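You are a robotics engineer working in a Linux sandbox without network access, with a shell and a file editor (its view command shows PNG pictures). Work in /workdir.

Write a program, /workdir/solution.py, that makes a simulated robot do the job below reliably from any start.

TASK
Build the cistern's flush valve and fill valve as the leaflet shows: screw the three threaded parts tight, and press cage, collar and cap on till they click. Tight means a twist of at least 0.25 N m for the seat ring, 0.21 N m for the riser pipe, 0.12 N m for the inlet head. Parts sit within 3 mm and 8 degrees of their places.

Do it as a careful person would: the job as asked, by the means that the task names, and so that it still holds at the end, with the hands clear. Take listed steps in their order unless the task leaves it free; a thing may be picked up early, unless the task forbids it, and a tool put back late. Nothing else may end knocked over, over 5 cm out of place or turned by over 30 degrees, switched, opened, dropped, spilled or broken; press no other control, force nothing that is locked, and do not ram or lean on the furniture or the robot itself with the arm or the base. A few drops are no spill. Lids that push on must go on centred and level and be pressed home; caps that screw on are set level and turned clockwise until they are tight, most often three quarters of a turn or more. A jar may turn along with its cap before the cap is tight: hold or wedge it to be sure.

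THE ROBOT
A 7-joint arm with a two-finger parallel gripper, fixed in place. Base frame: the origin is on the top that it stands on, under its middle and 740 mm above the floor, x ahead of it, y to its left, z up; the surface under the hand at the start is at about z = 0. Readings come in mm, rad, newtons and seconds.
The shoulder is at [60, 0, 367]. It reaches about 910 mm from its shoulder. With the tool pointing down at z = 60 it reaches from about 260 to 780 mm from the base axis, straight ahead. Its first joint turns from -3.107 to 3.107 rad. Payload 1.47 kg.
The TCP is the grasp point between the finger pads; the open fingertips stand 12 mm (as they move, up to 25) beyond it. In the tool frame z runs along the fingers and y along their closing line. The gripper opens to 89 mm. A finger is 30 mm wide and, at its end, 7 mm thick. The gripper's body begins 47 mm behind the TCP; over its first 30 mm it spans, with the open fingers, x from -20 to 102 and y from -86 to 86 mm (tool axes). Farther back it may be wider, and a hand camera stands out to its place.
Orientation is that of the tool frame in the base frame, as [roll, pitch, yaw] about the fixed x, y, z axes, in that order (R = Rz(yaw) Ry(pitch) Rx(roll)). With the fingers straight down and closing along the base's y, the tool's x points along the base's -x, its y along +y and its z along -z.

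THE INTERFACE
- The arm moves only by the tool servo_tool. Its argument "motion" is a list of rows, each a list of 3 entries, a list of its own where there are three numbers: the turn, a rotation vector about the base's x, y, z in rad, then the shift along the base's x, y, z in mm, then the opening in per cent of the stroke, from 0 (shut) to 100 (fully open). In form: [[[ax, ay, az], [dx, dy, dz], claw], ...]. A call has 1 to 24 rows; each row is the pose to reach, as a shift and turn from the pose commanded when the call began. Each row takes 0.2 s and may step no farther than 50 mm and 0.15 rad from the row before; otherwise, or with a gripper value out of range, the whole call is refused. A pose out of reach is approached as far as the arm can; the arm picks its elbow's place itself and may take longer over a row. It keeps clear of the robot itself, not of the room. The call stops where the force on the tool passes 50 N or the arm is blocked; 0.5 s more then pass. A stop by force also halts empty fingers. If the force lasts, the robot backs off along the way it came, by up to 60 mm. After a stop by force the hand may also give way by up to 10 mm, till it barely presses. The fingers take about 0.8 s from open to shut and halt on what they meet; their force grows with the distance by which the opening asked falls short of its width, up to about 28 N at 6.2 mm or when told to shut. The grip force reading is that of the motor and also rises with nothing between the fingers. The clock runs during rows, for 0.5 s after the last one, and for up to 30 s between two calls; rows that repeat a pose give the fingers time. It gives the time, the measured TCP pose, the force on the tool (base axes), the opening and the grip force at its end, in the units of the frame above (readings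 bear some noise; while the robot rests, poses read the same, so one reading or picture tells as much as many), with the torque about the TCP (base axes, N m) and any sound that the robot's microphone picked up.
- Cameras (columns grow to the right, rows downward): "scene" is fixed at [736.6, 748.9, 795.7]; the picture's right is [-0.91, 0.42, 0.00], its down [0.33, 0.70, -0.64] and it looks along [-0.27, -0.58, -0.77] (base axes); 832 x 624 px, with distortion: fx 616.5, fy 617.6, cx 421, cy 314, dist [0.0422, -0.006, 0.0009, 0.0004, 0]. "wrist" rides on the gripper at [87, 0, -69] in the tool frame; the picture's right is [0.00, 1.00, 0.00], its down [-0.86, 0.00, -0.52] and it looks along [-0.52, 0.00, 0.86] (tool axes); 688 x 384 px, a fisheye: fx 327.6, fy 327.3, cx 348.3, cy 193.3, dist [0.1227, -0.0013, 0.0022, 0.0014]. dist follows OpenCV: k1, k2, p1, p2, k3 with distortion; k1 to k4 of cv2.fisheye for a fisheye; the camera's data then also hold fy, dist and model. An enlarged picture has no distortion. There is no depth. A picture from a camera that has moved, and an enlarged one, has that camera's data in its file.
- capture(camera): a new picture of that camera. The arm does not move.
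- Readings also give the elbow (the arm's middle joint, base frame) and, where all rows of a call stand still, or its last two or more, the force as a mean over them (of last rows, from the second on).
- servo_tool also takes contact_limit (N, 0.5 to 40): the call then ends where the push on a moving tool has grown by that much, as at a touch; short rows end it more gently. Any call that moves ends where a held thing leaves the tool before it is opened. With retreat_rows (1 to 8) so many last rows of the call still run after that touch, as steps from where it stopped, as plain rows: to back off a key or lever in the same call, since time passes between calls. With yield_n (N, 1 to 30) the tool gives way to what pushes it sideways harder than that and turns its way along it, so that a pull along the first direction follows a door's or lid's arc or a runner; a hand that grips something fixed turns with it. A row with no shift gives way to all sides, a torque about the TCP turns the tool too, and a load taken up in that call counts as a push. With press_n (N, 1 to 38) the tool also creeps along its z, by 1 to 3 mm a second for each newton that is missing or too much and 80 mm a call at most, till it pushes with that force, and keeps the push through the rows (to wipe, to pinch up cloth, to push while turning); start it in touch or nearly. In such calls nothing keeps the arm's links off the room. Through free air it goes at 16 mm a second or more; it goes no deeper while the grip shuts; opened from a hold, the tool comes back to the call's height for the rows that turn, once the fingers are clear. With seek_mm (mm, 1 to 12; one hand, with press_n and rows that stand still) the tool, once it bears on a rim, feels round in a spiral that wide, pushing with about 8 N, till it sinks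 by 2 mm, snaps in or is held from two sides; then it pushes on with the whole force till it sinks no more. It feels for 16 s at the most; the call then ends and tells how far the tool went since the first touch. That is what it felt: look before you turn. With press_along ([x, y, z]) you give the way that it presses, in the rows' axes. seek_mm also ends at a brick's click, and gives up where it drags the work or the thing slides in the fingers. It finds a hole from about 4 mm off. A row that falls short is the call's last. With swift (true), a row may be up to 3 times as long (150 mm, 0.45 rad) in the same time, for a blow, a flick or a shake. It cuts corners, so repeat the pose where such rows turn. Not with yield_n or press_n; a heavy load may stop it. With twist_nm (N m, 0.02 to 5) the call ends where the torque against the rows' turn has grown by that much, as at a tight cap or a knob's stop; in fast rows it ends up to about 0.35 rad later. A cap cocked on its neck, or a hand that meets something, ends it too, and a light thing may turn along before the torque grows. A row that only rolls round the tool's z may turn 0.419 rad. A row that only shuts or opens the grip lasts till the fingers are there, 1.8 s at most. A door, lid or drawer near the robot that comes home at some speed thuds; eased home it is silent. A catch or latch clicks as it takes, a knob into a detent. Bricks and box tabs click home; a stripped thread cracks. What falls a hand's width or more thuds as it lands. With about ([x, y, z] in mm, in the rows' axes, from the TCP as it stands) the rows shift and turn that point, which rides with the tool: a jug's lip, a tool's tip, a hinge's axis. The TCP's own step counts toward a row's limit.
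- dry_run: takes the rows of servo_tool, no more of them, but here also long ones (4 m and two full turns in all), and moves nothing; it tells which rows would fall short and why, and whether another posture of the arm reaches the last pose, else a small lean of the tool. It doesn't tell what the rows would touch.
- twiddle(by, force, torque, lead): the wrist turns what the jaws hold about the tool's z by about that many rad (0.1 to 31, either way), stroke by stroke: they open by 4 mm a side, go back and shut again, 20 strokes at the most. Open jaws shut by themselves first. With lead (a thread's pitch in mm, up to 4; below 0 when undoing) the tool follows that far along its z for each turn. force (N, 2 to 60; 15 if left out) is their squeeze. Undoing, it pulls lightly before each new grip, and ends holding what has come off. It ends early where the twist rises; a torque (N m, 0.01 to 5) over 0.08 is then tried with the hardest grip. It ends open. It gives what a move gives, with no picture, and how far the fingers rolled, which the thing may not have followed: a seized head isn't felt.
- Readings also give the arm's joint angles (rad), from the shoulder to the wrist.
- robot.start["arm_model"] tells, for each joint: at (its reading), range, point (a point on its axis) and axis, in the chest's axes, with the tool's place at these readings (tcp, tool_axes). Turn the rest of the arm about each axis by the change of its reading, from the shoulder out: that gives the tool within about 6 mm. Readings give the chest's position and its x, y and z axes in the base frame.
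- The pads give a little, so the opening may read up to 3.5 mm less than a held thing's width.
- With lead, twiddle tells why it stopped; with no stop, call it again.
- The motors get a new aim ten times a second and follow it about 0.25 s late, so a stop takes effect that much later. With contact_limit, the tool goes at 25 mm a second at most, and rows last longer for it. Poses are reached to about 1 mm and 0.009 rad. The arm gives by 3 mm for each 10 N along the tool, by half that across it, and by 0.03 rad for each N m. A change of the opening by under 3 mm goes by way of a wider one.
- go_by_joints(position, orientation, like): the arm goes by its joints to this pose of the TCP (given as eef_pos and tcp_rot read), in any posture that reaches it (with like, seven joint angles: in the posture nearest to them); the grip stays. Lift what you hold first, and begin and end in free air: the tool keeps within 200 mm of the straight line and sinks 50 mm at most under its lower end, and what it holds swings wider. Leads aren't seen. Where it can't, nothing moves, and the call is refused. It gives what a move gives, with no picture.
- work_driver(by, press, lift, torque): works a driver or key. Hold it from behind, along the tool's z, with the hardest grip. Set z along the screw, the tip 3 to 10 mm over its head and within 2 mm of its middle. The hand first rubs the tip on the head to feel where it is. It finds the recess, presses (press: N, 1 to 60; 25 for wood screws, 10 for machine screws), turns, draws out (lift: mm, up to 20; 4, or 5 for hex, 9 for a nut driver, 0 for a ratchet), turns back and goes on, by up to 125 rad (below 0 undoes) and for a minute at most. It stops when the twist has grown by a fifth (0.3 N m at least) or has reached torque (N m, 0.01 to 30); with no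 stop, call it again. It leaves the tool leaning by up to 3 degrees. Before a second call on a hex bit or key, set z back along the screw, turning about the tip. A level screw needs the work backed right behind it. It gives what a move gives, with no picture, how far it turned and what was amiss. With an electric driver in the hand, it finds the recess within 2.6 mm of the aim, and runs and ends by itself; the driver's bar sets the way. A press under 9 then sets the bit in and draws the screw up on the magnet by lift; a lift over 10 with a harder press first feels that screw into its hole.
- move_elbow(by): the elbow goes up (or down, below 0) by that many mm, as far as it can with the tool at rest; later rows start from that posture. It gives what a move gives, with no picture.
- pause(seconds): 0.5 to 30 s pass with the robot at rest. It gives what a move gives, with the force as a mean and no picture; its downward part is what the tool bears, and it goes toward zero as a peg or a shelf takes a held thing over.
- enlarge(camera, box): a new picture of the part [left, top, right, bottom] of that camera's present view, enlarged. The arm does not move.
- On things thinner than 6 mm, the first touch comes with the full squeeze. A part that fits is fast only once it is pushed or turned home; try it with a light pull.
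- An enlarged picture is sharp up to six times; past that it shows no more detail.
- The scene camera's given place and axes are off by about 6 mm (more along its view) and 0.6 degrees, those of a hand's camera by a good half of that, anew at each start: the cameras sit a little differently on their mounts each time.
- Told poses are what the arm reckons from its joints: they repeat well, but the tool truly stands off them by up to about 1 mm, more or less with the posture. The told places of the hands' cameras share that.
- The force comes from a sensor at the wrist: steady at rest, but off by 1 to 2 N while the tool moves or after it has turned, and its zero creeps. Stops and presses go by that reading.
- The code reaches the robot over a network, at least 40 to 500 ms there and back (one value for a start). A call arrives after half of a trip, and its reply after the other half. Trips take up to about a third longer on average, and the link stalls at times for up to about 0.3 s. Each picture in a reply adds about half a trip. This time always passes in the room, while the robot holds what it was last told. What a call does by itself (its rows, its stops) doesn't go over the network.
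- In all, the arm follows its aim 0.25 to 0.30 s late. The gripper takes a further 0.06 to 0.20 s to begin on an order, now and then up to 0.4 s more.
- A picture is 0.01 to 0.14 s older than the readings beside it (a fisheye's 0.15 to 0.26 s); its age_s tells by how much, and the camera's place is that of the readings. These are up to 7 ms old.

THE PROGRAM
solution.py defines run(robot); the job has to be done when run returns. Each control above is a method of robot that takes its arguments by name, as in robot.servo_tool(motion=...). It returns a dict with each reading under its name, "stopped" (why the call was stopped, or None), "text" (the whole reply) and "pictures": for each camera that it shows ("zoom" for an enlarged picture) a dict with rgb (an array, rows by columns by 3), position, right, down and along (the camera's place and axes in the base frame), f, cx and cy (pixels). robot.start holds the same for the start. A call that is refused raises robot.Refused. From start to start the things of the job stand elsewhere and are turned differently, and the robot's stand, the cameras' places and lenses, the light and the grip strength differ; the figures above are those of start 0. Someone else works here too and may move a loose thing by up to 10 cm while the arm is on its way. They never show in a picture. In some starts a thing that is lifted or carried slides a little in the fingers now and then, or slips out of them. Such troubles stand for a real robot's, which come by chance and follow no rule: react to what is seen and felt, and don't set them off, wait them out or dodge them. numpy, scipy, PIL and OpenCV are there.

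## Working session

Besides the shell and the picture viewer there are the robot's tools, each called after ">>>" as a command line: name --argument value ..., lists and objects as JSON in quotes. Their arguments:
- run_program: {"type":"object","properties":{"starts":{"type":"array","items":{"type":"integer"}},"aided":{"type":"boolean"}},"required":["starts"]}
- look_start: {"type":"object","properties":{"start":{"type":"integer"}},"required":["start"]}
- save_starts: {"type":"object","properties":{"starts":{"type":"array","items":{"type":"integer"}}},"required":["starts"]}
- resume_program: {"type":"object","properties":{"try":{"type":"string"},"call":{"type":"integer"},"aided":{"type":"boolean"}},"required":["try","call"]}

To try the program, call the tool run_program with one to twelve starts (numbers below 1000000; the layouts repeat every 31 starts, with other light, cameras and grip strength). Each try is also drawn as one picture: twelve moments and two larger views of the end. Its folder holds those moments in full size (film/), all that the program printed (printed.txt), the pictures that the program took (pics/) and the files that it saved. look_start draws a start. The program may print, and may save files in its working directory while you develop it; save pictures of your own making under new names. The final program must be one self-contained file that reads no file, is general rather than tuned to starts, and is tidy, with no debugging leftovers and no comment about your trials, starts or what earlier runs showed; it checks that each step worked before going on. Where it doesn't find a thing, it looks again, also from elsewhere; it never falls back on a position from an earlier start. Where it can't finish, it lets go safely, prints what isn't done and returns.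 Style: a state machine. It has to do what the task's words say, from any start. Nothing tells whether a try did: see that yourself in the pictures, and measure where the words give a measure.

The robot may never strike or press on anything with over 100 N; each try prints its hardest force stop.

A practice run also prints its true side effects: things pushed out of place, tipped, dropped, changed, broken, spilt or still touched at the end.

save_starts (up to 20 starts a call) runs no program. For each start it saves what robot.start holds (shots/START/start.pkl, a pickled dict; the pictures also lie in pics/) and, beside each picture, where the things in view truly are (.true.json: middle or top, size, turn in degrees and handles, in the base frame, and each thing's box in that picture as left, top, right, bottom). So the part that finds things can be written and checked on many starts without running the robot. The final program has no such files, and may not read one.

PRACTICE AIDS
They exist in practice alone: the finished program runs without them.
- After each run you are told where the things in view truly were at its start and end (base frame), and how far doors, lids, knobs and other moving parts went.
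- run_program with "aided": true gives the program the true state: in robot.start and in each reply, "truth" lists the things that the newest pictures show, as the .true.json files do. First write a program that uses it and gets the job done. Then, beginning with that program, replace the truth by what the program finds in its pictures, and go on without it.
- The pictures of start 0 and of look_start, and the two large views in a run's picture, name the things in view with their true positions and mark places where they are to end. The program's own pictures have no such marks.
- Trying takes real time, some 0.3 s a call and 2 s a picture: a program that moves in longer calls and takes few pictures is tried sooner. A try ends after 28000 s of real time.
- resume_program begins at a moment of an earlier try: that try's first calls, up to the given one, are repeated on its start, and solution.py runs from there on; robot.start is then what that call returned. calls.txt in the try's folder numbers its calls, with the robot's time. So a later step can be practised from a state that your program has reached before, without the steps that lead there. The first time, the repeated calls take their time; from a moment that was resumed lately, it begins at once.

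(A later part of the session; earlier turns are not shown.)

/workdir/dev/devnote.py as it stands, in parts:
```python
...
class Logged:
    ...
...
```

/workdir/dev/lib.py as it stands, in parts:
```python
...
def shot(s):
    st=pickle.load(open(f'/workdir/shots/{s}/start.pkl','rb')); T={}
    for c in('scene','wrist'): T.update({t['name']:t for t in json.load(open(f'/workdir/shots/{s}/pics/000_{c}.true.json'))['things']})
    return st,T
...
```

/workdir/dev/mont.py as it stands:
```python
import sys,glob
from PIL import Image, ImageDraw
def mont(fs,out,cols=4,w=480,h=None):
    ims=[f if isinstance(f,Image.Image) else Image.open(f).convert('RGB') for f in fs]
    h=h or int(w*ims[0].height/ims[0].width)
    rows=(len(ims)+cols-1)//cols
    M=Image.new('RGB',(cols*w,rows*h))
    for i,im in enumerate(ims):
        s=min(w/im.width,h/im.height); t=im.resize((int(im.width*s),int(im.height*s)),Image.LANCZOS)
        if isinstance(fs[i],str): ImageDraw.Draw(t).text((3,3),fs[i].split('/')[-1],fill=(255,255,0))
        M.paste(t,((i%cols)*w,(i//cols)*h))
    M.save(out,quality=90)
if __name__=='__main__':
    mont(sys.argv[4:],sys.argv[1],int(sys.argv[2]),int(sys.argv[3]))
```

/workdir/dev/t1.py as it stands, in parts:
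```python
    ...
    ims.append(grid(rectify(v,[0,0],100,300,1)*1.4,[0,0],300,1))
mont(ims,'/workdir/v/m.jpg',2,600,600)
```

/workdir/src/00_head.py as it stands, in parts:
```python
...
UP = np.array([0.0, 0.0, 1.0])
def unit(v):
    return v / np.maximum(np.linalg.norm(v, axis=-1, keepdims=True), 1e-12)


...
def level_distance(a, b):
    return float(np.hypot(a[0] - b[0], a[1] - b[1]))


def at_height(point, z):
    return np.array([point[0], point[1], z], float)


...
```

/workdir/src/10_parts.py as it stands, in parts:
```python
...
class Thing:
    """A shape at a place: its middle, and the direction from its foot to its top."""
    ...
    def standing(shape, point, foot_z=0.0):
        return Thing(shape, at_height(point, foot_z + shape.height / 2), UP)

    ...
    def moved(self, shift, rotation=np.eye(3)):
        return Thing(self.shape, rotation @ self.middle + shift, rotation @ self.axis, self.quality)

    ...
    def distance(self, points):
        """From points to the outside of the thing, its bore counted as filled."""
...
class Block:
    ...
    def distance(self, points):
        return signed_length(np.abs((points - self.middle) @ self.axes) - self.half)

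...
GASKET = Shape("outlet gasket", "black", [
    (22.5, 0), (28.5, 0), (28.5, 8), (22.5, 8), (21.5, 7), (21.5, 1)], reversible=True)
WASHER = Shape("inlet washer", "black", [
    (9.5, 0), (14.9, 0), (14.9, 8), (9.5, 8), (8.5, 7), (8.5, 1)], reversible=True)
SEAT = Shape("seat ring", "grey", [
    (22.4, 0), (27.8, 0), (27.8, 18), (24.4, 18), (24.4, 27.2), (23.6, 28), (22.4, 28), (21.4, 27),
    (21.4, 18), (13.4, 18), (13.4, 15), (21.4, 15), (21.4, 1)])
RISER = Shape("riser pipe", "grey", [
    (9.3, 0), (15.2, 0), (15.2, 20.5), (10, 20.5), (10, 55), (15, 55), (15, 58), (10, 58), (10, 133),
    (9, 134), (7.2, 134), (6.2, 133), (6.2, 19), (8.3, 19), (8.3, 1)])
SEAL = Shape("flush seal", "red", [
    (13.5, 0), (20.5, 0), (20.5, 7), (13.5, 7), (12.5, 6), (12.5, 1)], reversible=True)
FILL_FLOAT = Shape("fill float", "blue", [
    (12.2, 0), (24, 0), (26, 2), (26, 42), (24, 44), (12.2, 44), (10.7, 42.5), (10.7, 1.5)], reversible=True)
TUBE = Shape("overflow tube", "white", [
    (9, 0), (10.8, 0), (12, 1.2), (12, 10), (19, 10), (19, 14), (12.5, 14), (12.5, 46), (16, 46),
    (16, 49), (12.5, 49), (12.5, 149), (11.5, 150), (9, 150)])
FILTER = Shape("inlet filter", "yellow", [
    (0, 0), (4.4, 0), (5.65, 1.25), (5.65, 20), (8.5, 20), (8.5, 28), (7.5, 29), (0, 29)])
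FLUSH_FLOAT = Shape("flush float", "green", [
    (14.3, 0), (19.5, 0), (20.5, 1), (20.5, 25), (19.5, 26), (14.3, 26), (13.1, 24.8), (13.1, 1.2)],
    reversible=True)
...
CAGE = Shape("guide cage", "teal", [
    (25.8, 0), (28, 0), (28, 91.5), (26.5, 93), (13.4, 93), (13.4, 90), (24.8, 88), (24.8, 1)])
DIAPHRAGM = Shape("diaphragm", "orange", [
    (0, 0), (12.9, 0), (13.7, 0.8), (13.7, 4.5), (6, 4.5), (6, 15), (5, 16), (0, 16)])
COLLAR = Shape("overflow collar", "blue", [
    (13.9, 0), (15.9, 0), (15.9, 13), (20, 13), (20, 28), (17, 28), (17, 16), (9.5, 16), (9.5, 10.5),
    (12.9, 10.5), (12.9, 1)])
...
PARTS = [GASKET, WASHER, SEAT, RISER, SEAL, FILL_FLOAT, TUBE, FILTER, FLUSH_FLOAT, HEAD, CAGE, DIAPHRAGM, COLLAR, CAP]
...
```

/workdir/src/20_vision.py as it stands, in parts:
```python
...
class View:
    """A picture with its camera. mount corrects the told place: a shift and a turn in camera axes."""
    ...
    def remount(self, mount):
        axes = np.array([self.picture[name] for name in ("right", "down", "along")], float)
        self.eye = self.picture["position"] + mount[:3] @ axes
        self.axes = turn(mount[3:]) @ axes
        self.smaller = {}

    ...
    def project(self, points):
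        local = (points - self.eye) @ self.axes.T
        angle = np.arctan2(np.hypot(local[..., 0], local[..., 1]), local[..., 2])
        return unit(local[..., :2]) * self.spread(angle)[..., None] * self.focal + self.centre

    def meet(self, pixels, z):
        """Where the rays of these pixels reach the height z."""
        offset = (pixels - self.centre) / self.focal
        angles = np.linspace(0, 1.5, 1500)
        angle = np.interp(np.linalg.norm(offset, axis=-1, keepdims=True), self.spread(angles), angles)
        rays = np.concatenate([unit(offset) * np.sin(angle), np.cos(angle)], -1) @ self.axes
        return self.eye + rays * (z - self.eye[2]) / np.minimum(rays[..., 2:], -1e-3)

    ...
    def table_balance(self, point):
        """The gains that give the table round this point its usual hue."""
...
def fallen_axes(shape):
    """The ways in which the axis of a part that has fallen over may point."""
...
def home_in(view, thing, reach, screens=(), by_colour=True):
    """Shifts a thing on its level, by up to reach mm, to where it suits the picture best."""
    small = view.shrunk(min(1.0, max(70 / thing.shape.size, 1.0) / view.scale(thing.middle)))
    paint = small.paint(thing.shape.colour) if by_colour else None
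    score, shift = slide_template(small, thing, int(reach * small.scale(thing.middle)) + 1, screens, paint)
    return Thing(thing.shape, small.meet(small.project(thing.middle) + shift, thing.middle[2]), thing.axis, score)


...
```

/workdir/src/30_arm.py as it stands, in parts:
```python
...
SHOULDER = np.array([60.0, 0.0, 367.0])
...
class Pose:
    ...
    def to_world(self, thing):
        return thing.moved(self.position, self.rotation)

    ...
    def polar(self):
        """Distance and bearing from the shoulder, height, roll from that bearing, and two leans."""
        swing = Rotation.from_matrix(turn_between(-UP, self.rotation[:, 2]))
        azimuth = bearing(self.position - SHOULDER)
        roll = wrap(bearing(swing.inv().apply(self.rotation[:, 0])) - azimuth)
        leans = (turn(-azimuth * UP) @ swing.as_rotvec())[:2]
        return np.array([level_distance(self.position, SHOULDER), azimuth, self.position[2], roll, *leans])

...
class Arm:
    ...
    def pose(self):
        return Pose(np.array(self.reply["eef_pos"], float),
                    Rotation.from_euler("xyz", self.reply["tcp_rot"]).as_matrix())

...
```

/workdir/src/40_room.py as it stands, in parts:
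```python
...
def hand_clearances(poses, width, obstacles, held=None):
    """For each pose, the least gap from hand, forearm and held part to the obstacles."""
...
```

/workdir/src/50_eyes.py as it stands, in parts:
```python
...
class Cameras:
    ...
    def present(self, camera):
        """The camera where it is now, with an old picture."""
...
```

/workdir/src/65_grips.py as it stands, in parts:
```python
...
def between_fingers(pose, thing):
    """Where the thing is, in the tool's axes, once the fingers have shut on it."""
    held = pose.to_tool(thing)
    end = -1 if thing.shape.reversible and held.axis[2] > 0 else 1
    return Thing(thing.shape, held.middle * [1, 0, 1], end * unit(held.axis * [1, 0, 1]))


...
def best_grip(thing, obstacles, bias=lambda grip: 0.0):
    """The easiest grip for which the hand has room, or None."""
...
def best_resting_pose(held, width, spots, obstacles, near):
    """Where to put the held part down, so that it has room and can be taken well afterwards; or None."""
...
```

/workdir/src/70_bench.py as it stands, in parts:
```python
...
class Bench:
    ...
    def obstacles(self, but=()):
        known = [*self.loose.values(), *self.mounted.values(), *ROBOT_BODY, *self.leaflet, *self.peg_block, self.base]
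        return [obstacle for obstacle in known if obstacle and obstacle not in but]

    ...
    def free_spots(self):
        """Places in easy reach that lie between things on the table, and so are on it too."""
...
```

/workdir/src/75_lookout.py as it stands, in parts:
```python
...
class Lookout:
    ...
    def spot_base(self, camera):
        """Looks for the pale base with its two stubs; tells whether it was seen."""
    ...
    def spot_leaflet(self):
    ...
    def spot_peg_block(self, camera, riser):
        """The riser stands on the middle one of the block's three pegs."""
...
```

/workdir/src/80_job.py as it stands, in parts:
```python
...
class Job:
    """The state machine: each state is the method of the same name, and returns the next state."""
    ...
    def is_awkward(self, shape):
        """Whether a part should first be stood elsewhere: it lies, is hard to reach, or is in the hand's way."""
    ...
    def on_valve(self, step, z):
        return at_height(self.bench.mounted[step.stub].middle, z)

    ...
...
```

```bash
        arm.move(over.shifted(8 * UP), 12)
        arm.move(over, 4)
        self.lower(mouth, yaw, top + 5)
        foot = arm.pose.to_world(arm.held).foot
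        note("lowered", foot - at_height(mouth, step.rest), arm.reply["stopped"], arm.reply["ft_force"], dict(arm.heard))
        if arm.reply["stopped"] and foot[2] > mouth[2] - step.sink:
            arm.rise(top + 12 - foot[2], 8)
            raise Setback(f"the {step.part.name} did not go on")
        self.tight = False
        if step.twist:
            return State.SCREW
        bench.mounted[step.part] = Thing.standing(step.part, self.on_valve(step, 0), step.rest)
        self.let_go(step.width + 12)
        self.clear_valve(step)
        return State.CHECK

    def lower(self, mouth, yaw, start):
        """Lowers the part as far as it and the hand can go; a guide that is loose is drawn to the valve's axis."""
        arm, step = self.arm, self.step
        end = self.on_valve(step, 0) if step.guide in (SEAL, TUBE) else mouth
        heights = np.arange(step.rest + (THREAD_LENGTH - 1.2 if step.twist else -0.5), start, 0.5)
        gaps = hand_clearances([self.carrying(at_height(end, z), yaw) for z in heights], arm.opening,
                               [self.bench.base, *self.bench.valve(step.stub)])
        lowest = heights[np.argmax(gaps > (2 if step.part is FLUSH_FLOAT else 0))]
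        feet = [at_height(point, max(z, lowest))
                for point, z in ((mouth, mouth[2] - 0.67 * step.sink), (end, mouth[2] - 0.9 * step.sink), (end, lowest))]
        note("lower to", lowest - step.rest)
        arm.feel([(self.carrying(foot, yaw), np.clip((start - lowest) / 35, 1.2, 3)) for foot in feet], 4)

    def clear_valve(self, step):
        """Draws the open hand straight up, off the valve."""
        arm, top = self.arm, max(t.highest for t in self.bench.valve(step.stub))
        arm.rise(max(top + 28 - lowest_of_hand(arm.aim, arm.opening), 0), 12)

    # Screwing

    def round_part(self, yaw):
        """The pose with the fingers round the threaded part, where it is now."""
        step = self.step
        return Pose(self.on_valve(step, self.bench.mounted[step.part].foot[2] + step.grasp + tip_depth(step.width)),
                    facing(yaw))

    def stroke_ends(self):
        """The least and the greatest roll between which the hand can turn freely."""
        gaps = self.roll_gaps(self.step, self.round_part, self.step.width + 10)
        free = np.flatnonzero((gaps > 10) & (np.abs(ROLLS) < 1.9))
        longest = max(np.split(free, np.flatnonzero(np.diff(free) > 1) + 1), key=len)
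        note("sector", gaps.round(), longest)
        if len(longest) < 3:
            raise Setback(f"there is no room to turn the {self.step.part.name}")
        return ROLLS[longest[[0, -1]]]

    def regrip(self, roll):
        """Takes a new hold on the threaded part, at this roll."""
        arm, step = self.arm, self.step
        azimuth = bearing(self.on_valve(step, 0) - SHOULDER)
        arm.open_to(step.width + 9)
        pose = self.round_part(azimuth + arm.roll)
        if np.linalg.norm(pose.position - arm.aim.position) > 16:
            pose = self.round_part(azimuth + roll)
            self.bench.travel(pose.shifted((step.part.height - step.grasp + 15) * UP))
            arm.feel([(pose, 4)], 4)
        else:
            if np.linalg.norm(pose.position - arm.aim.position) > 0.5 or np.linalg.norm(pose.turn_to(arm.aim)) > 0.008:
                arm.move(pose, 4)
            arm.spin(arm.roll - roll, 0.4)
        arm.open_to(0)

    def advance_thread(self, angle):
        """Notes how far down the thread a turn has taken the part."""
        step, mounted = self.step, self.bench.mounted
        z = np.clip(mounted[step.part].foot[2] - angle * THREAD_LEAD, step.rest, step.rest + THREAD_LENGTH)
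        mounted[step.part] = Thing.standing(step.part, self.on_valve(step, 0), z)

    def start_thread(self):
        """The first turn, in the grip that brought the part, goes round the part's own axis."""
        arm, step = self.arm, self.step
        foot = arm.aim.to_world(arm.held).foot
        self.bench.mounted[step.part] = Thing.standing(step.part, foot, step.rest + THREAD_LENGTH)
        arm.held = None
        angles = np.arange(0.14, max(arm.roll - self.stroke_ends()[0], 0.3), 0.14)
        arm.follow([arm.aim.turned(turn(-angle * UP), foot).shifted(-angle * THREAD_LEAD * UP) for angle in angles],
                   twist_nm=RUNNING_TWIST)
        note("first stroke", short(arm))
        self.advance_thread(angles[-1])

    def screw(self):
        """Turns the part stroke by stroke till the twist rises, and then tight."""
        arm, step = self.arm, self.step
        if arm.held:
            self.start_thread()
        least, most = self.stroke_ends()
        turned = 0.0
        while not self.tight and turned < 1.3 * THREAD_LENGTH / THREAD_LEAD:
            self.regrip(most)
            sink = min((most - least) * THREAD_LEAD, self.bench.mounted[step.part].foot[2] - step.rest)
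            resists = arm.spin(most - least, 0.3, sink, twist_nm=RUNNING_TWIST)
            note("stroke", most - arm.roll, short(arm))
            turned += max(most - arm.roll, 1.0)
            self.advance_thread(most - arm.roll)
            if resists:
                self.regrip(min(most, max(arm.roll, least + 1.3)))
                self.tight = arm.spin(min(0.9, arm.roll - least), 0.05, twist_nm=1.1 * step.twist)
                note("tighten", self.tight, short(arm))
                arm.spin(0.25, 0.05)
                note("tighten on", short(arm))
        arm.open_to(step.width + 12)
        self.clear_valve(step)
        return State.CHECK

    def unscrew(self):
        """Backs a part off that has jammed on its thread, so that it can be set on anew."""
        arm, step, bench = self.arm, self.step, self.bench
        least, most = self.stroke_ends()
        angle = (step.rest + THREAD_LENGTH + 1.5 - bench.mounted[step.part].foot[2]) / THREAD_LEAD
        for _ in range(int(max(angle, 0) / (most - least)) + 1):
            self.regrip(least)
            arm.spin(least - most, 0.3, (least - most) * THREAD_LEAD)
            self.advance_thread(least - most)
        arm.open_to(step.width + 12)
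        self.clear_valve(step)
        bench.loose[step.part] = bench.mounted.pop(step.part)
        return State.DECIDE

    # Pressing home and checking

    @property
    def click_steps(self):
        return [step for step in STEPS if step.clicks and step.part in self.bench.mounted]

    @property
    def all_clicked(self):
        return self.arm.heard["snap"] - self.arm.heard["pop"] >= len(self.click_steps)

    def press(self):
        """Presses on the newest part, each time harder, and on older ones if one was heard to pop off."""
        force = PRESSES[(self.visits[State.PRESS] - 1) % len(PRESSES)]
        self.press_on(self.step, force)
        for step in self.click_steps:
            if step is not self.step and self.arm.heard["pop"] and not self.all_clicked:
                self.press_on(step, force)
        return State.CHECK

    def press_on(self, step, force):
        """Presses with both fingertips; the hand leans where the valve's top would meet its palm."""
        arm, bench = self.arm, self.bench
        thing, depth = bench.mounted[step.part], tip_depth(step.straddle)
        top = max(t.highest for t in bench.valve(step.stub))
        leaning = top - thing.highest > PALM_DEPTH + depth - 6

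        def touching(yaw):
            rotation = facing(yaw, -0.6 * leaning)
            return Pose(self.on_valve(step, step.rest + step.part.height) - rotation @ [15 * leaning, 0, depth], rotation)

        pose = touching(self.roomy_yaw(step, touching, step.straddle, arm.roll))
        proud = thing.highest - step.rest - step.part.height
        arm.set_claw(step.straddle)
        bench.travel(pose.shifted((top - thing.highest + proud + 15) * UP))
        arm.feel([(pose.shifted((proud + 4) * UP), 4), (pose.shifted(-(1.5 + 0.35 * force) * UP), 0.8)], force)
        note("pressed", step.part.name, force, arm.pose.position - pose.position, short(arm), dict(arm.heard))
        self.clear_valve(step)

    def look_at_newest(self):
        """The newest part as it sits on its valve, seen from up to three sides; None if it is not there."""
        arm, bench, step = self.arm, self.bench, self.step
        top = max(t.highest for t in bench.valve(step.stub))
        best = None
        for wish in (None, -1.2, 1.2):
            over = self.on_valve(step, top + 52)
            if wish is not None or np.linalg.norm(arm.aim.position - over) > 12:
                arm.set_claw(step.width + 12)
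                bench.travel(bench.outlook(over, over[2], (wish or 0) + np.radians([-30, 0, 30])))
            seen = self.lookout.measure_mounted(bench.mounted[step.part])
            if seen and self.is_home(seen):
                return seen
            if seen and (not best or seen.quality > best.quality):
                best = seen
            if best and best.quality > 0.75:
                break
        return best

    def is_home(self, seen, slack=0.0):
        off = seen.middle - self.on_valve(self.step, self.step.rest + seen.shape.height / 2)
        return np.hypot(off[0], off[1]) < 2.5 and -2.5 < off[2] < 2.0 + slack and seen.lean < 0.1

    def check(self):
        """Goes on to the next step only if the part is seen in its place, and is tight or has clicked."""
        bench, step = self.bench, self.step
        seen = self.look_at_newest()
        if not seen:
            bench.last_seen[step.part] = bench.mounted.pop(step.part).middle
            raise Setback(f"the {step.part.name} is not on its valve")
        fast = self.tight if step.twist else self.all_clicked or not step.clicks
        if self.is_home(seen) and fast:
            bench.mounted[step.part] = Thing.standing(step.part, self.on_valve(step, 0), step.rest)
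            print(f"The {step.part.name} is in place.")
            self.steps.pop(0)
            self.visits.clear()
            return State.DECIDE
        bench.mounted[step.part] = seen
        if step.twist:
            sound = self.is_home(seen) or not self.tight and self.is_home(seen, THREAD_LENGTH) and self.visits[State.SCREW] % 2
            return State.SCREW if sound else State.UNSCREW
        return State.PRESS

    # Setbacks and the end

    def recover(self):
        """Lets things come to rest, and frees the hand."""
        arm, bench = self.arm, self.bench
        if self.target in bench.missing:
            bench.last_seen[self.target] = arm.pose.position
        arm.act("pause", seconds=1.5)
        arm.check_hold()
        if not arm.held and arm.claw == 0:
            arm.open_to(arm.opening + 12)
        arm.feel([(arm.aim.shifted(20 * UP), 5)], 10)
        return State.DECIDE

    def give_up(self):
        if self.arm.held:
            self.set_down()
        return State.FINISH

    def finish(self):
        if self.calibrated:
            self.lookout.stand_back()
        return State.END


def run(robot):
    Job(robot).run()
EOF
sed -i 's/^from functools import cache, cached_property/from functools import cache, cached_property, partial/' src/00_head.py
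python3 - <<'EOF'
p='/workdir/src/60_steps.py'; s=open(p).read()
s=s.replace("THREAD_LEAD = 2.0 / (2 * np.pi)\n","THREAD_LEAD = 2.0 / (2 * np.pi)\nRUNNING_TWIST = 0.13\nELBOW_ROOM = 135.0\n")
open(p,'w').write(s)
EOF
cat > dev/devnote.py <<'EOF'


import os, pickle, time
_N = [0]; _ARM = []; _T0 = time.time()
def _fmt(a):
    if isinstance(a, np.ndarray): return '[' + ' '.join(f'{x:.3f}' if np.abs(a).max() <= 1.0001 else f'{x:.2f}'.rstrip('0').rstrip('.') for x in a.ravel()) + ']'
    if isinstance(a, (list, tuple)): return '(' + ', '.join(_fmt(x) for x in a) + ')'
    if isinstance(a, (float, np.floating)): return f'{a:.2f}'
    return str(a)
def _named():
    d = {('shape', s.name): s for s in PARTS + [OUTLET, INLET]}
    d.update({('step', s.part.name): s for s in STEPS}); d.update({('state', s.name): s for s in State})
    d.update({('cls', c.__name__): c for c in (Thing, Block, Pose, Grip, Job, Arm, Bench, Lookout, Cameras, View)})
    return d
def _enc(o, names):
    if id(o) in names: return ('@', names[id(o)])
    if isinstance(o, (Thing, Block, Pose, Grip)): return ('#', type(o).__name__, {k: _enc(v, names) for k, v in vars(o).items()})
    if isinstance(o, dict): return ('d', isinstance(o, Counter), [(_enc(k, names), _enc(v, names)) for k, v in o.items()])
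    if isinstance(o, list): return ('l', [_enc(v, names) for v in o])
    if isinstance(o, tuple): return ('t', [_enc(v, names) for v in o])
    return ('v', o)
def _dec(e, N):
    if e[0] == '@': return N[e[1]]
    if e[0] == '#':
        o = object.__new__(N['cls', e[1]]); o.__dict__.update({k: _dec(v, N) for k, v in e[2].items()}); return o
    if e[0] == 'd':
        d = {_dec(k, N): _dec(v, N) for k, v in e[2]}; return Counter(d) if e[1] else d
    if e[0] == 'l': return [_dec(v, N) for v in e[1]]
    if e[0] == 't': return tuple(_dec(v, N) for v in e[1])
    return e[1]
def _owners(job): return dict(job=job, arm=job.arm, bench=job.bench, cameras=job.lookout.cameras)
def _save(job, state):
    names = {id(v): k for k, v in _named().items()}
    data = {n: {k: v for k, v in vars(o).items() if k not in ('robot', 'arm', 'bench', 'lookout', 'reply', 'latest')} for n, o in _owners(job).items()}
    data['cameras']['latest'] = {c: (dict(p, rgb=p['rgb'].shape), pose) for c, (p, pose) in job.lookout.cameras.latest.items()}
    with open('states.pkl', 'ab') as f: pickle.dump((job.robot.n, state.name, _enc(data, names)), f)
def note(*args, view=None, things=(), screens=(), job=None, state=None):
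    tag = ''
    if job is not None and hasattr(job.robot, 'n'):
        _save(job, state); tag = f'call {job.robot.n} real {time.time() - _T0:.0f} cpu {time.process_time():.0f}'
    if view is not None:
        _N[0] += 1; tag = f' <n{_N[0]:03d}>'
        im = np.clip(view.rgb, 0, 255).astype(np.uint8)[..., ::-1].copy()
        for t in things:
            if t is not None:
                for u in view.outline(t, max(1.0, 5 / view.scale(t.middle)), screens)[1]:
                    if np.abs(u).max() < 5000: cv2.circle(im, tuple(int(x) for x in np.round(u * 16)), 18, (255, 0, 255), -1, cv2.LINE_AA, 4)
        cv2.imwrite(f'n{_N[0]:03d}.jpg', im)
    print(f"{_ARM[0].reply['clock'] if _ARM else 0:6.1f}", *[_fmt(a) for a in args], tag)
class Logged:
    """dev: counts and logs calls"""
    def __init__(self, robot, first=0):
        self._r, self.n, self.start, self.Refused = robot, first, robot.start, robot.Refused
        self._f = open('log.txt', 'w')
    def __getattr__(self, name):
        def call(**a):
            self.n += 1
            b = {k: v for k, v in a.items() if k != 'motion'}
            if 'motion' in a: b['rows'] = len(a['motion']); b['last'] = _fmt([np.array(a['motion'][-1][0]), np.array(a['motion'][-1][1]), a['motion'][-1][2]])
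            try:
                r = getattr(self._r, name)(**a)
            except Exception as e:
                _print(self.n, name, b, 'REFUSED', e, file=self._f, flush=True); raise
            _print(self.n, name, b, '->', r.get('heard', '') if name in ('enlarge', 'capture') else ' | '.join(l for l in r['text'].splitlines() if not l.startswith('chest')), file=self._f, flush=True)
            return r
        return call
def short(arm): return ' | '.join(l for l in arm.reply['text'].splitlines() if not l.startswith(('chest','elbow','joint','clock','tcp_rot'))).replace('; the commanded pose is now the measured one', '')[:230]
import builtins
_print = builtins.print
def run(robot):
    global print
    trace = open('trace.txt', 'w')
    def print(*a):
        _print(*a, file=trace, flush=True)
        if str(a[0]).startswith(('Setback', 'Not done', 'Both')) or 'nowhere' in str(a[0]): _print(f"{_ARM[0].reply['clock']:.0f}", *a)
    resume = globals().get('RESUME')
    job = Job(Logged(robot, resume[0] if resume else 0)); _ARM.append(job.arm)
    state = State.DECIDE
    if resume:
        data = _dec(resume[2], _named()); state = State[resume[1]]
        data['cameras']['latest'] = {c: (dict(p, rgb=np.zeros(p['rgb'], np.uint8)), pose) for c, (p, pose) in data['cameras']['latest'].items()}
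        for n, o in _owners(job).items(): vars(o).update(data[n])
        job.visits[state] -= 1
    if 'hook' in globals(): state = hook(job) or state
    job.run(state)
EOF
cat > dev/mkresume.py <<'EOF'
# usage: mkresume.py RUNDIR CALL [STATE] -> writes dev/resume.py (add it to build.sh extras)
import sys,pickle,base64,zlib,glob
d=glob.glob(f'/workdir/runs/{sys.argv[1]}*')[0]; f=open(d+'/states.pkl','rb'); best=None
while True:
    try: e=pickle.load(f)
    except EOFError: break
    if e[0]==int(sys.argv[2]) and (best is None or (len(sys.argv)>3 and e[1]==sys.argv[3])): best=e
print(d.split('/')[-1],best[:2])
open('/workdir/dev/resume.py','w').write(f"import base64, zlib\nRESUME = pickle.loads(zlib.decompress(base64.b64decode({base64.b64encode(zlib.compress(pickle.dumps(best)))!r})))\n")
EOF
echo "def note(*a,**k): pass" >> dev/lib.py
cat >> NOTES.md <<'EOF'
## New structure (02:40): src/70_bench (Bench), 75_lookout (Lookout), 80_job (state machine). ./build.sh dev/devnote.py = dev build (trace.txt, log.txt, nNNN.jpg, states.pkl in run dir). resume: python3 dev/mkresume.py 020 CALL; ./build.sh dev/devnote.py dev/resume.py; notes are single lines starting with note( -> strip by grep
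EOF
./build.sh dev/devnote.py && python3 -m pyflakes solution.py 2>/dev/null; python3 -c "import runpy; runpy.run_path('solution.py')" && wc -l solution.py
```

```text
2047 solution.py
```

```bash
cd /workdir && wc -l src/* && cat > dev/t3.py <<'EOF'
from lib import *
cv2.setNumThreads(1)
class Fake:
    class Refused(Exception): pass
    def __init__(s,st): s.start=st
    def capture(s,camera): return {'pictures':s.start['pictures']}
def setup(s):
    st,T=shot(s); J=Job(Fake(st)); B,L=J.bench,J.lookout
    v=View(st['pictures']['scene']); v.balance=v.table_balance(v.meet(v.centre,0)); O=[]
    for sh in (GASKET,SEAL,FILL_FLOAT,CAGE,COLLAR,DIAPHRAGM,SEAT,RISER,FLUSH_FLOAT):
        if sh.name not in T: continue
        t0=Thing(sh,np.array(T[sh.name]['centre']),UP); t=home_in(v,t0,50)
        if t.quality>.4: O.append((t0.middle,v.project(t.middle)))
    def res(x):
        v.remount(x*[6,6,9,.01,.01,.01]); return np.r_[np.concatenate([v.project(P)-u for P,u in O]),x*.5]
    L.cameras.mounts['scene']=least_squares(res,np.zeros(6),loss='soft_l1').x*[6,6,9,.01,.01,.01]
    assert L.spot_base('scene'); L.spot_leaflet(); v=L.cameras.present('scene')
    for sh in PARTS:
        if sh.name not in T: continue
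        t=Thing(sh,np.array(T[sh.name]['centre']),UP)
        if T[sh.name]['tilt']>10:
            t=max((home_in(v,Thing(sh,t.middle,a),3) for a in fallen_axes(sh)),key=by_quality); t=t.moved(max(-t.lowest,0)*UP)
        else: t=Thing.standing(sh,t.middle,T[sh.name]['foot_top_z'][0])
        B.loose[sh]=t; B.table_points.append(t.middle)
    L.spot_peg_block('scene',B.loose[RISER])
    return J
def job(s):
    J=setup(s); B=J.bench; o=[f'{s}: stubs r '+' '.join(f'{level_distance(t.middle,SHOULDER):.0f}' for t in B.stubs)]; t0=time.time()
    def fetch(sh):
        t=B.loose[sh]; g=best_grip(t,B.obstacles([t])); del B.loose[sh]; h=between_fingers(g.pose,t)
        p=best_resting_pose(h,g.width,B.free_spots(),B.obstacles(),g.pose.position)
        if p is None: o.append(f'   {sh.name} NO REST'); return
        B.loose[sh]=n=p.to_world(h)
        o.append(f'   fetch {sh.name} r{level_distance(t.middle,SHOULDER):.0f} lean{t.lean:.1f} pitch {g.pitch:.2f} roll {g.pose.polar()[3]:.1f} gap {hand_clearances([g.pose],g.opening,B.obstacles([n]))[0]:.0f} -> r{level_distance(n.middle,SHOULDER):.0f} lean{n.lean:.1f} pitch {np.arcsin(p.rotation[2,0]):.2f} roll {p.polar()[3]:.1f} gap {hand_clearances([p],g.opening,B.obstacles([n]))[0]:.0f} spots {len(B.free_spots())}')
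    while J.steps:
        step=J.step
        while (a:=next((x for x in B.loose if J.fetches[x]<3 and J.is_awkward(x)),None)): J.fetches[a]+=1; fetch(a)
        if step.part in B.loose:
            t=B.loose[step.part]; g=best_grip(t,B.obstacles([t]))
            if not g: o.append(f'   {t.shape.name} NO GRIP')
            else:
                gap=hand_clearances([g.pose],g.opening,B.obstacles([t]))[0]
                if not g.from_above or gap<8 or abs(g.pose.polar()[3])>1.7: o.append(f'   {t.shape.name} r{g.pose.polar()[0]:.0f} pitch {g.pitch:.2f} roll {g.pose.polar()[3]:.1f} gap {gap:.0f}')
            del B.loose[step.part]
        B.mounted[step.part]=Thing.standing(step.part,J.on_valve(step,0),step.rest)
        if step.twist:
            e=J.stroke_ends()
            if e[1]-e[0]<3.6: o.append(f'   {step.part.name} sector {e}')
        J.steps.pop(0)
    return '\n'.join(o)+f'  [{time.time()-t0:.0f}s]'
if __name__=='__main__':
    from multiprocessing import Pool
    for r in Pool(2).imap(job,[int(a) for a in sys.argv[1:]] or range(31)): print(r,flush=True)
EOF
cd dev && time python3 t3.py
```

```text
   63 src/00_head.py
  187 src/10_parts.py
  268 src/20_vision.py
   26 src/25_panels.py
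  219 src/30_arm.py
   92 src/40_room.py
   65 src/50_eyes.py
   40 src/60_steps.py
  139 src/65_grips.py
   95 src/70_bench.py
  291 src/75_lookout.py
  477 src/80_job.py
 1962 total
0: stubs r 520 421
   fetch seat ring r759 lean0.0 pitch 0.35 roll 0.0 gap 27 -> r405 lean0.0 pitch 0.35 roll 0.0 gap 44 spots 220
   fetch flush seal r714 lean0.0 pitch 0.20 roll 0.0 gap 60 -> r482 lean0.0 pitch 0.20 roll 0.0 gap 29 spots 220
   fetch inlet head r179 lean0.0 pitch -0.20 roll 0.0 gap 23 -> r611 lean0.0 pitch -0.20 roll 0.0 gap 40 spots 220
   fetch diaphragm r171 lean0.0 pitch -0.20 roll 0.0 gap 51 -> r322 lean0.0 pitch -0.20 roll 0.0 gap 30 spots 220
   inlet washer r272 pitch 0.00 roll -0.3 gap 8  [2s]
1: stubs r 408 311
   fetch overflow tube r193 lean0.0 pitch -0.20 roll 0.0 gap 48 -> r440 lean0.0 pitch -0.20 roll 0.0 gap 60 spots 237
   fetch guide cage r757 lean0.0 pitch 0.35 roll 0.0 gap 60 -> r500 lean0.0 pitch 0.35 roll 0.0 gap 60 spots 237
   fetch head cap r188 lean0.0 pitch -0.20 roll 0.3 gap 7 -> r618 lean0.0 pitch -0.20 roll -0.5 gap 27 spots 237
   inlet filter r248 pitch 0.65 roll -1.1 gap 6  [4s]
2: stubs r 477 382
   fetch seat ring r710 lean0.0 pitch 0.20 roll 0.0 gap 43 -> r572 lean0.0 pitch 0.20 roll 0.0 gap 60 spots 194
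   fetch fill float r195 lean0.0 pitch -0.20 roll -0.8 gap 17 -> r356 lean0.0 pitch -0.20 roll 0.0 gap 34 spots 194
   fetch overflow tube r298 lean1.5 pitch 0.80 roll 1.4 gap 8 -> r451 lean0.0 pitch -0.72 roll 0.5 gap 28 spots 194  [4s]
3: stubs r 389 283
   fetch seat ring r715 lean0.0 pitch 0.20 roll 0.0 gap 60 -> r618 lean0.0 pitch 0.20 roll 0.0 gap 38 spots 274
   fetch overflow tube r441 lean0.0 pitch 0.00 roll 0.0 gap 60 -> r420 lean0.0 pitch 0.00 roll 0.0 gap 60 spots 274  [4s]
4: stubs r 407 311
   fetch fill float r167 lean0.0 pitch -0.20 roll 0.0 gap 29 -> r331 lean0.0 pitch -0.20 roll 0.0 gap 37 spots 299
   fetch inlet filter r167 lean0.0 pitch -0.20 roll 0.0 gap 41 -> r369 lean0.0 pitch -0.20 roll 0.0 gap 38 spots 299
   fetch guide cage r800 lean0.0 pitch 0.50 roll 0.0 gap 60 -> r614 lean0.0 pitch 0.50 roll 0.0 gap 60 spots 299
   fetch diaphragm r171 lean0.0 pitch -0.20 roll -0.3 gap 10 -> r440 lean0.0 pitch -0.20 roll 0.0 gap 40 spots 299
   fetch overflow collar r769 lean0.0 pitch 0.35 roll 0.0 gap 60 -> r533 lean0.0 pitch 0.35 roll 0.0 gap 55 spots 299  [3s]
5: stubs r 435 344
   fetch overflow tube r246 lean0.0 pitch 0.00 roll 0.0 gap 60 -> r502 lean0.0 pitch 0.00 roll 0.0 gap 60 spots 182
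   fetch overflow collar r778 lean0.0 pitch 0.50 roll 0.0 gap 53 -> r617 lean0.0 pitch 0.50 roll -0.5 gap 33 spots 182
   fetch head cap r155 lean0.0 pitch -0.20 roll 0.0 gap 33 -> r350 lean0.0 pitch -0.20 roll 0.0 gap 23 spots 182
   diaphragm r311 pitch 0.00 roll 0.5 gap 8  [3s]
6: stubs r 223 272
   fetch overflow tube r235 lean0.0 pitch 0.00 roll 0.0 gap 60 -> r354 lean0.0 pitch 0.00 roll 0.0 gap 60 spots 382
   fetch overflow collar r143 lean0.0 pitch -0.35 roll -0.8 gap 11 -> r369 lean0.0 pitch -0.35 roll 0.0 gap 29 spots 382  [2s]
7: stubs r 437 327
   fetch flush seal r754 lean0.0 pitch 0.35 roll 0.0 gap 60 -> r553 lean0.0 pitch 0.35 roll 0.0 gap 30 spots 258
   fetch diaphragm r194 lean0.0 pitch -0.20 roll 0.0 gap 19 -> r283 lean0.0 pitch -0.20 roll 0.0 gap 38 spots 258
   inlet filter r278 pitch 0.20 roll 0.3 gap 7  [3s]
8: stubs r 499 394
   fetch outlet gasket r719 lean0.0 pitch 0.20 roll 0.0 gap 36 -> r412 lean0.0 pitch 0.20 roll 0.0 gap 34 spots 146
   fetch riser pipe r166 lean0.0 pitch -0.20 roll 0.0 gap 57 -> r580 lean0.0 pitch -0.20 roll 0.0 gap 60 spots 146
   fetch overflow tube r445 lean0.0 pitch 0.00 roll 0.0 gap 60 -> r408 lean0.0 pitch 0.00 roll 0.0 gap 60 spots 146
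   fetch flush float r769 lean0.0 pitch 0.35 roll -0.3 gap 14 -> r482 lean0.0 pitch 0.35 roll -0.5 gap 20 spots 146
   inlet filter NO GRIP  [5s]
9: stubs r 476 379
   fetch inlet filter r435 lean1.7 pitch 0.00 roll -0.3 gap 44 -> r433 lean1.7 pitch 0.00 roll 0.0 gap 35 spots 223
   fetch guide cage r484 lean0.0 pitch 0.00 roll 0.0 gap 55 -> r505 lean0.0 pitch 0.00 roll 0.0 gap 60 spots 223
   fetch overflow collar r757 lean0.0 pitch 0.35 roll 0.0 gap 60 -> r322 lean0.0 pitch 0.35 roll 0.0 gap 31 spots 223
   fetch inlet filter r433 lean1.7 pitch 0.00 roll 0.0 gap 35 -> r433 lean1.7 pitch 0.00 roll 1.1 gap 39 spots 223
   fetch inlet filter r433 lean1.7 pitch 1.00 roll 1.1 gap 19 -> r433 lean0.0 pitch -0.72 roll 0.0 gap 55 spots 223  [6s]
10: stubs r 476 380
   fetch outlet gasket r788 lean0.0 pitch 0.50 roll 0.0 gap 57 -> r618 lean0.0 pitch 0.50 roll -0.5 gap 33 spots 250
   fetch guide cage r448 lean0.0 pitch 0.00 roll 0.0 gap 59 -> r444 lean0.0 pitch 0.00 roll 0.0 gap 60 spots 250
   fetch overflow collar r819 lean0.0 pitch 0.65 roll 0.0 gap 60 -> r416 lean0.0 pitch 0.65 roll -0.5 gap 29 spots 250  [3s]
11: stubs r 454 352
   fetch flush float r763 lean0.0 pitch 0.35 roll 0.0 gap 52 -> r591 lean0.0 pitch 0.35 roll -1.0 gap 36 spots 207  [2s]
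12: stubs r 477 381
   fetch flush seal r749 lean0.0 pitch 0.35 roll 0.0 gap 12 -> r560 lean0.0 pitch 0.35 roll 0.0 gap 35 spots 156
   fetch guide cage r732 lean0.0 pitch 0.20 roll 0.0 gap 55 -> r603 lean0.0 pitch 0.20 roll 0.0 gap 42 spots 156
   fetch overflow collar r772 lean0.0 pitch 0.35 roll 0.0 gap 60 -> r609 lean0.0 pitch 0.35 roll -0.5 gap 19 spots 156  [3s]
13: stubs r 408 311
   fetch inlet washer r152 lean0.0 pitch -0.20 roll 0.0 gap 17 -> r456 lean0.0 pitch -0.20 roll 0.0 gap 37 spots 246
   fetch overflow tube r353 lean1.5 pitch -0.65 roll -0.8 gap 60 -> r384 lean0.0 pitch 0.87 roll 0.5 gap 37 spots 246  [3s]
14: stubs r 393 310
   fetch seat ring r770 lean0.0 pitch 0.35 roll 0.0 gap 21 -> r616 lean0.0 pitch 0.35 roll 0.0 gap 60 spots 282
   fetch guide cage r741 lean0.0 pitch 0.20 roll 0.0 gap 60 -> r617 lean0.0 pitch 0.20 roll 0.0 gap 60 spots 282
   fetch head cap r172 lean0.0 pitch -0.20 roll -0.3 gap 11 -> r439 lean0.0 pitch -0.20 roll 0.0 gap 40 spots 282  [4s]
15: stubs r 434 343
   fetch inlet washer r123 lean0.0 pitch -0.35 roll 0.5 gap 8 -> r323 lean0.0 pitch -0.35 roll 0.0 gap 32 spots 233
   fetch guide cage r559 lean0.0 pitch 0.00 roll 0.0 gap 60 -> r560 lean0.0 pitch 0.00 roll 0.0 gap 60 spots 233
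   fetch overflow collar r779 lean0.0 pitch 0.50 roll 0.0 gap 60 -> r607 lean0.0 pitch 0.50 roll 0.0 gap 35 spots 233
   inlet filter r251 pitch 0.00 roll 0.8 gap 4  [2s]
16: stubs r 499 395
   fetch seat ring r744 lean0.0 pitch 0.35 roll 0.0 gap 60 -> r597 lean0.0 pitch 0.35 roll 0.0 gap 35 spots 218
   fetch overflow collar r781 lean0.0 pitch 0.50 roll 0.0 gap 60 -> r439 lean0.0 pitch 0.50 roll 0.0 gap 39 spots 218
   inlet washer r256 pitch -0.35 roll 0.0 gap 7  [3s]
17: stubs r 506 405
   fetch inlet washer r182 lean0.0 pitch -0.20 roll -0.5 gap 39 -> r365 lean0.0 pitch -0.20 roll 0.0 gap 42 spots 229
   fetch flush seal r747 lean0.0 pitch 0.20 roll 0.0 gap 7 -> r589 lean0.0 pitch 0.20 roll 0.0 gap 52 spots 229
   diaphragm NO GRIP  [14s]
18: stubs r 335 410
   fetch flush seal r176 lean0.0 pitch -0.20 roll -0.8 gap 4 -> r408 lean0.0 pitch -0.20 roll 0.0 gap 38 spots 246
   fetch overflow tube r391 lean0.0 pitch 0.00 roll 0.0 gap 60 -> r443 lean0.0 pitch 0.00 roll 0.0 gap 60 spots 246
   overflow collar NO GRIP  [5s]
19: stubs r 477 381
   fetch guide cage r761 lean0.0 pitch 0.35 roll 0.0 gap 60 -> r618 lean0.0 pitch 0.35 roll 0.0 gap 60 spots 159
   fetch diaphragm r150 lean0.0 pitch -0.35 roll 0.0 gap 30 -> r284 lean0.0 pitch -0.35 roll 0.0 gap 36 spots 159  [2s]
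20: stubs r 459 362
   fetch flush seal r722 lean0.0 pitch 0.20 roll 0.0 gap 49 -> r614 lean0.0 pitch 0.20 roll 0.0 gap 60 spots 120
   fetch overflow tube r543 lean0.0 pitch 0.00 roll 0.0 gap 60 -> r546 lean0.0 pitch 0.00 roll 0.0 gap 60 spots 120
   fetch inlet filter r189 lean0.0 pitch -0.20 roll 0.0 gap 16 -> r608 lean0.0 pitch -0.20 roll 0.0 gap 29 spots 120
   fetch flush float r772 lean0.0 pitch 0.35 roll 0.0 gap 25 -> r600 lean0.0 pitch 0.35 roll 0.5 gap 28 spots 120
   fetch guide cage r823 lean0.0 pitch 0.65 roll 0.0 gap 60 -> r552 lean0.0 pitch 0.65 roll 0.0 gap 53 spots 120  [5s]
21: stubs r 410 311
   fetch overflow tube r188 lean0.0 pitch -0.20 roll 0.0 gap 60 -> r618 lean0.0 pitch -0.20 roll 0.0 gap 60 spots 218
   fetch overflow collar r771 lean0.0 pitch 0.35 roll 0.0 gap 52 -> r341 lean0.0 pitch 0.35 roll 0.0 gap 58 spots 218
   inlet filter NO GRIP  [5s]
22: stubs r 366 273
   fetch outlet gasket r747 lean0.0 pitch 0.35 roll 0.0 gap 20 -> r616 lean0.0 pitch 0.35 roll 0.0 gap 60 spots 282
   fetch seat ring r755 lean0.0 pitch 0.35 roll -0.5 gap 18 -> r573 lean0.0 pitch 0.35 roll 0.0 gap 47 spots 282
   fetch fill float r117 lean0.0 pitch -0.35 roll 0.0 gap 9 -> r400 lean0.0 pitch -0.35 roll 0.0 gap 33 spots 282
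   fetch guide cage r724 lean0.0 pitch 0.20 roll 0.0 gap 60 -> r510 lean0.0 pitch 0.20 roll 0.0 gap 60 spots 282  [3s]
23: stubs r 432 344
   fetch outlet gasket r711 lean0.0 pitch 0.20 roll 0.0 gap 46 -> r444 lean0.0 pitch 0.20 roll 0.0 gap 42 spots 301
   fetch overflow collar r802 lean0.0 pitch 0.50 roll 0.0 gap 60 -> r616 lean0.0 pitch 0.50 roll 0.0 gap 34 spots 301  [2s]
24: stubs r 408 311
   fetch overflow tube r262 lean1.5 pitch -0.65 roll -0.9 gap 4 -> r286 lean0.0 pitch 0.87 roll -1.1 gap 60 spots 242
   fetch overflow collar r737 lean0.0 pitch 0.20 roll 0.0 gap 60 -> r456 lean0.0 pitch 0.20 roll 0.0 gap 34 spots 242
   fetch head cap r163 lean0.0 pitch -0.20 roll 0.0 gap 28 -> r614 lean0.0 pitch -0.20 roll 0.5 gap 23 spots 242  [2s]
25: stubs r 546 439
   fetch outlet gasket r743 lean0.0 pitch 0.35 roll 0.0 gap 18 -> r418 lean0.0 pitch 0.35 roll 0.0 gap 47 spots 145
   fetch riser pipe r193 lean0.0 pitch -0.20 roll 0.0 gap 60 -> r595 lean0.0 pitch -0.20 roll 0.0 gap 60 spots 145
   fetch overflow collar r829 lean0.0 pitch 1.00 roll -0.3 gap 11 -> r356 lean0.0 pitch 1.00 roll -1.1 gap 27 spots 145
   flush seal NO GRIP  [5s]
26: stubs r 476 381
   fetch seat ring r810 lean0.0 pitch 0.65 roll 0.0 gap 22 -> r600 lean0.0 pitch 0.65 roll 0.0 gap 53 spots 191
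   fetch flush seal r725 lean0.0 pitch 0.20 roll 0.0 gap 48 -> r505 lean0.0 pitch 0.20 roll 0.0 gap 37 spots 191
   fetch overflow collar r709 lean0.0 pitch 0.20 roll 0.0 gap 60 -> r288 lean0.0 pitch 0.20 roll 0.0 gap 37 spots 191  [2s]
27: stubs r 477 381
   fetch seat ring r727 lean0.0 pitch 0.20 roll 0.0 gap 60 -> r377 lean0.0 pitch 0.20 roll 0.0 gap 18 spots 180
   fetch overflow tube r513 lean0.0 pitch 0.00 roll 0.0 gap 60 -> r600 lean0.0 pitch 0.00 roll 0.0 gap 35 spots 180
   fetch overflow collar r824 lean0.0 pitch 0.80 roll 0.0 gap 21 -> r297 lean0.0 pitch 0.80 roll -1.1 gap 13 spots 180
   inlet head r458 pitch -0.20 roll -1.6 gap 12  [5s]
28: stubs r 406 333
   fetch overflow tube r338 lean0.0 pitch 0.00 roll 0.0 gap 60 -> r581 lean0.0 pitch 0.00 roll 0.0 gap 60 spots 195
   fetch flush float r793 lean0.0 pitch 0.50 roll 0.0 gap 60 -> r381 lean0.0 pitch 0.50 roll 0.0 gap 35 spots 195
   inlet filter NO GRIP  [8s]
29: stubs r 434 343
   fetch overflow tube r485 lean1.5 pitch -0.65 roll -0.3 gap 39 -> r456 lean0.0 pitch 0.87 roll -0.5 gap 30 spots 241
   fetch flush float r762 lean0.0 pitch 0.35 roll 0.0 gap 24 -> r618 lean0.0 pitch 0.35 roll 0.0 gap 31 spots 241
   fetch overflow collar r710 lean0.0 pitch 0.20 roll 0.0 gap 19 -> r592 lean0.0 pitch 0.20 roll 0.0 gap 31 spots 241
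   fetch head cap r192 lean0.0 pitch -0.20 roll -0.3 gap 20 -> r546 lean0.0 pitch -0.20 roll 0.0 gap 30 spots 241
   inlet filter NO GRIP  [4s]
30: stubs r 406 334
   fetch overflow tube r191 lean0.0 pitch -0.20 roll 0.0 gap 25 -> r595 lean0.0 pitch -0.20 roll 0.0 gap 60 spots 332  [2s]
real	2m11.922s
user	4m7.931s
sys	0m11.538s
```

```bash
cd /workdir/dev && cat > t4.py <<'EOF'
from t3 import *
def plan_view(J,sh,half=200):
    B=J.bench; c=B.loose[sh].middle; g=np.arange(-half,half,1.0); im=np.zeros((len(g),len(g),3),np.uint8)+30
    for z,col in ((3,(90,90,90)),(20,(60,160,60)),(38,(200,200,60)),(80,(230,120,40)),(140,(230,40,40)),(230,(200,60,230))):
        P=np.stack(np.meshgrid(g+c[0],-g+c[1],[z]),-1)[:,:,0].reshape(-1,3)
        for o in B.obstacles(): im[(o.distance(P)<0).reshape(len(g),-1)]=col
    d=unit(at_height(SHOULDER-c,0)); cv2.line(im,(half,half),(int(half+60*d[0]),int(half-60*d[1])),(255,255,255))
    return im
ims=[]
for s,sh in ((8,FILTER),(17,DIAPHRAGM),(18,COLLAR),(21,FILTER),(25,SEAL),(28,FILTER),(29,FILTER),(1,FILTER),(16,WASHER),(25,COLLAR),(24,TUBE),(7,FILTER)):
    J=setup(s); im=plan_view(J,sh); cv2.putText(im,f'{s} {sh.name}',(5,20),0,.6,(255,255,255)); ims.append(Image.fromarray(im))
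    t=J.bench.loose[sh]; g=best_grip(t,J.bench.obstacles([t])); print(s,sh.name,t.middle,t.axis,level_distance(t.middle,SHOULDER),g and (g.pitch,g.pose.polar()[3]))
mont(ims,'/workdir/v/m.jpg',4,400)
EOF
python3 t4.py
```

```text
8 inlet filter [356.  101.   14.5] [0. 0. 1.] 312.75709424407944 (np.float64(0.0), np.float64(0.0))
17 diaphragm [155. 192.   8.] [0. 0. 1.] 214.21717951648975 None
18 overflow collar [-61. 239.  14.] [0. 0. 1.] 267.88430338487547 None
21 inlet filter [346.  -30.   14.5] [0. 0. 1.] 287.56912212544654 (np.float64(-0.2), np.float64(0.7964417119860134))
25 flush seal [700.  443.    3.5] [0. 0. 1.] 778.36302584334 None
28 inlet filter [ 200.567 -210.675   10.432] [-0.256 -0.955 -0.15 ] 253.26466163637335 None
29 inlet filter [477.  -18.   14.5] [0. 0. 1.] 417.388308413161 (np.float64(0.2), np.float64(-0.7779286222431336))
1 inlet filter [297.   82.   14.5] [0. 0. 1.] 250.78476827750126 (np.float64(0.0), np.float64(-1.0471975511965974))
16 inlet washer [313.  47.   4.] [0. 0. 1.] 257.3285837212804 (np.float64(-0.35), np.float64(0.0))
25 overflow collar [658. 574.  14.] [0. 0. 1.] 828.9028893664203 (np.float64(0.8), np.float64(0.0))
24 overflow tube [ 297.002 -112.26    23.   ] [-0.    -0.999  0.048] 262.2451039948844 (np.float64(-0.65), np.float64(-0.9357152750429765))
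7 inlet filter [333.  -20.   28.5] [0. 0. 1.] 273.73162038756135 (np.float64(0.2), np.float64(0.0))
```

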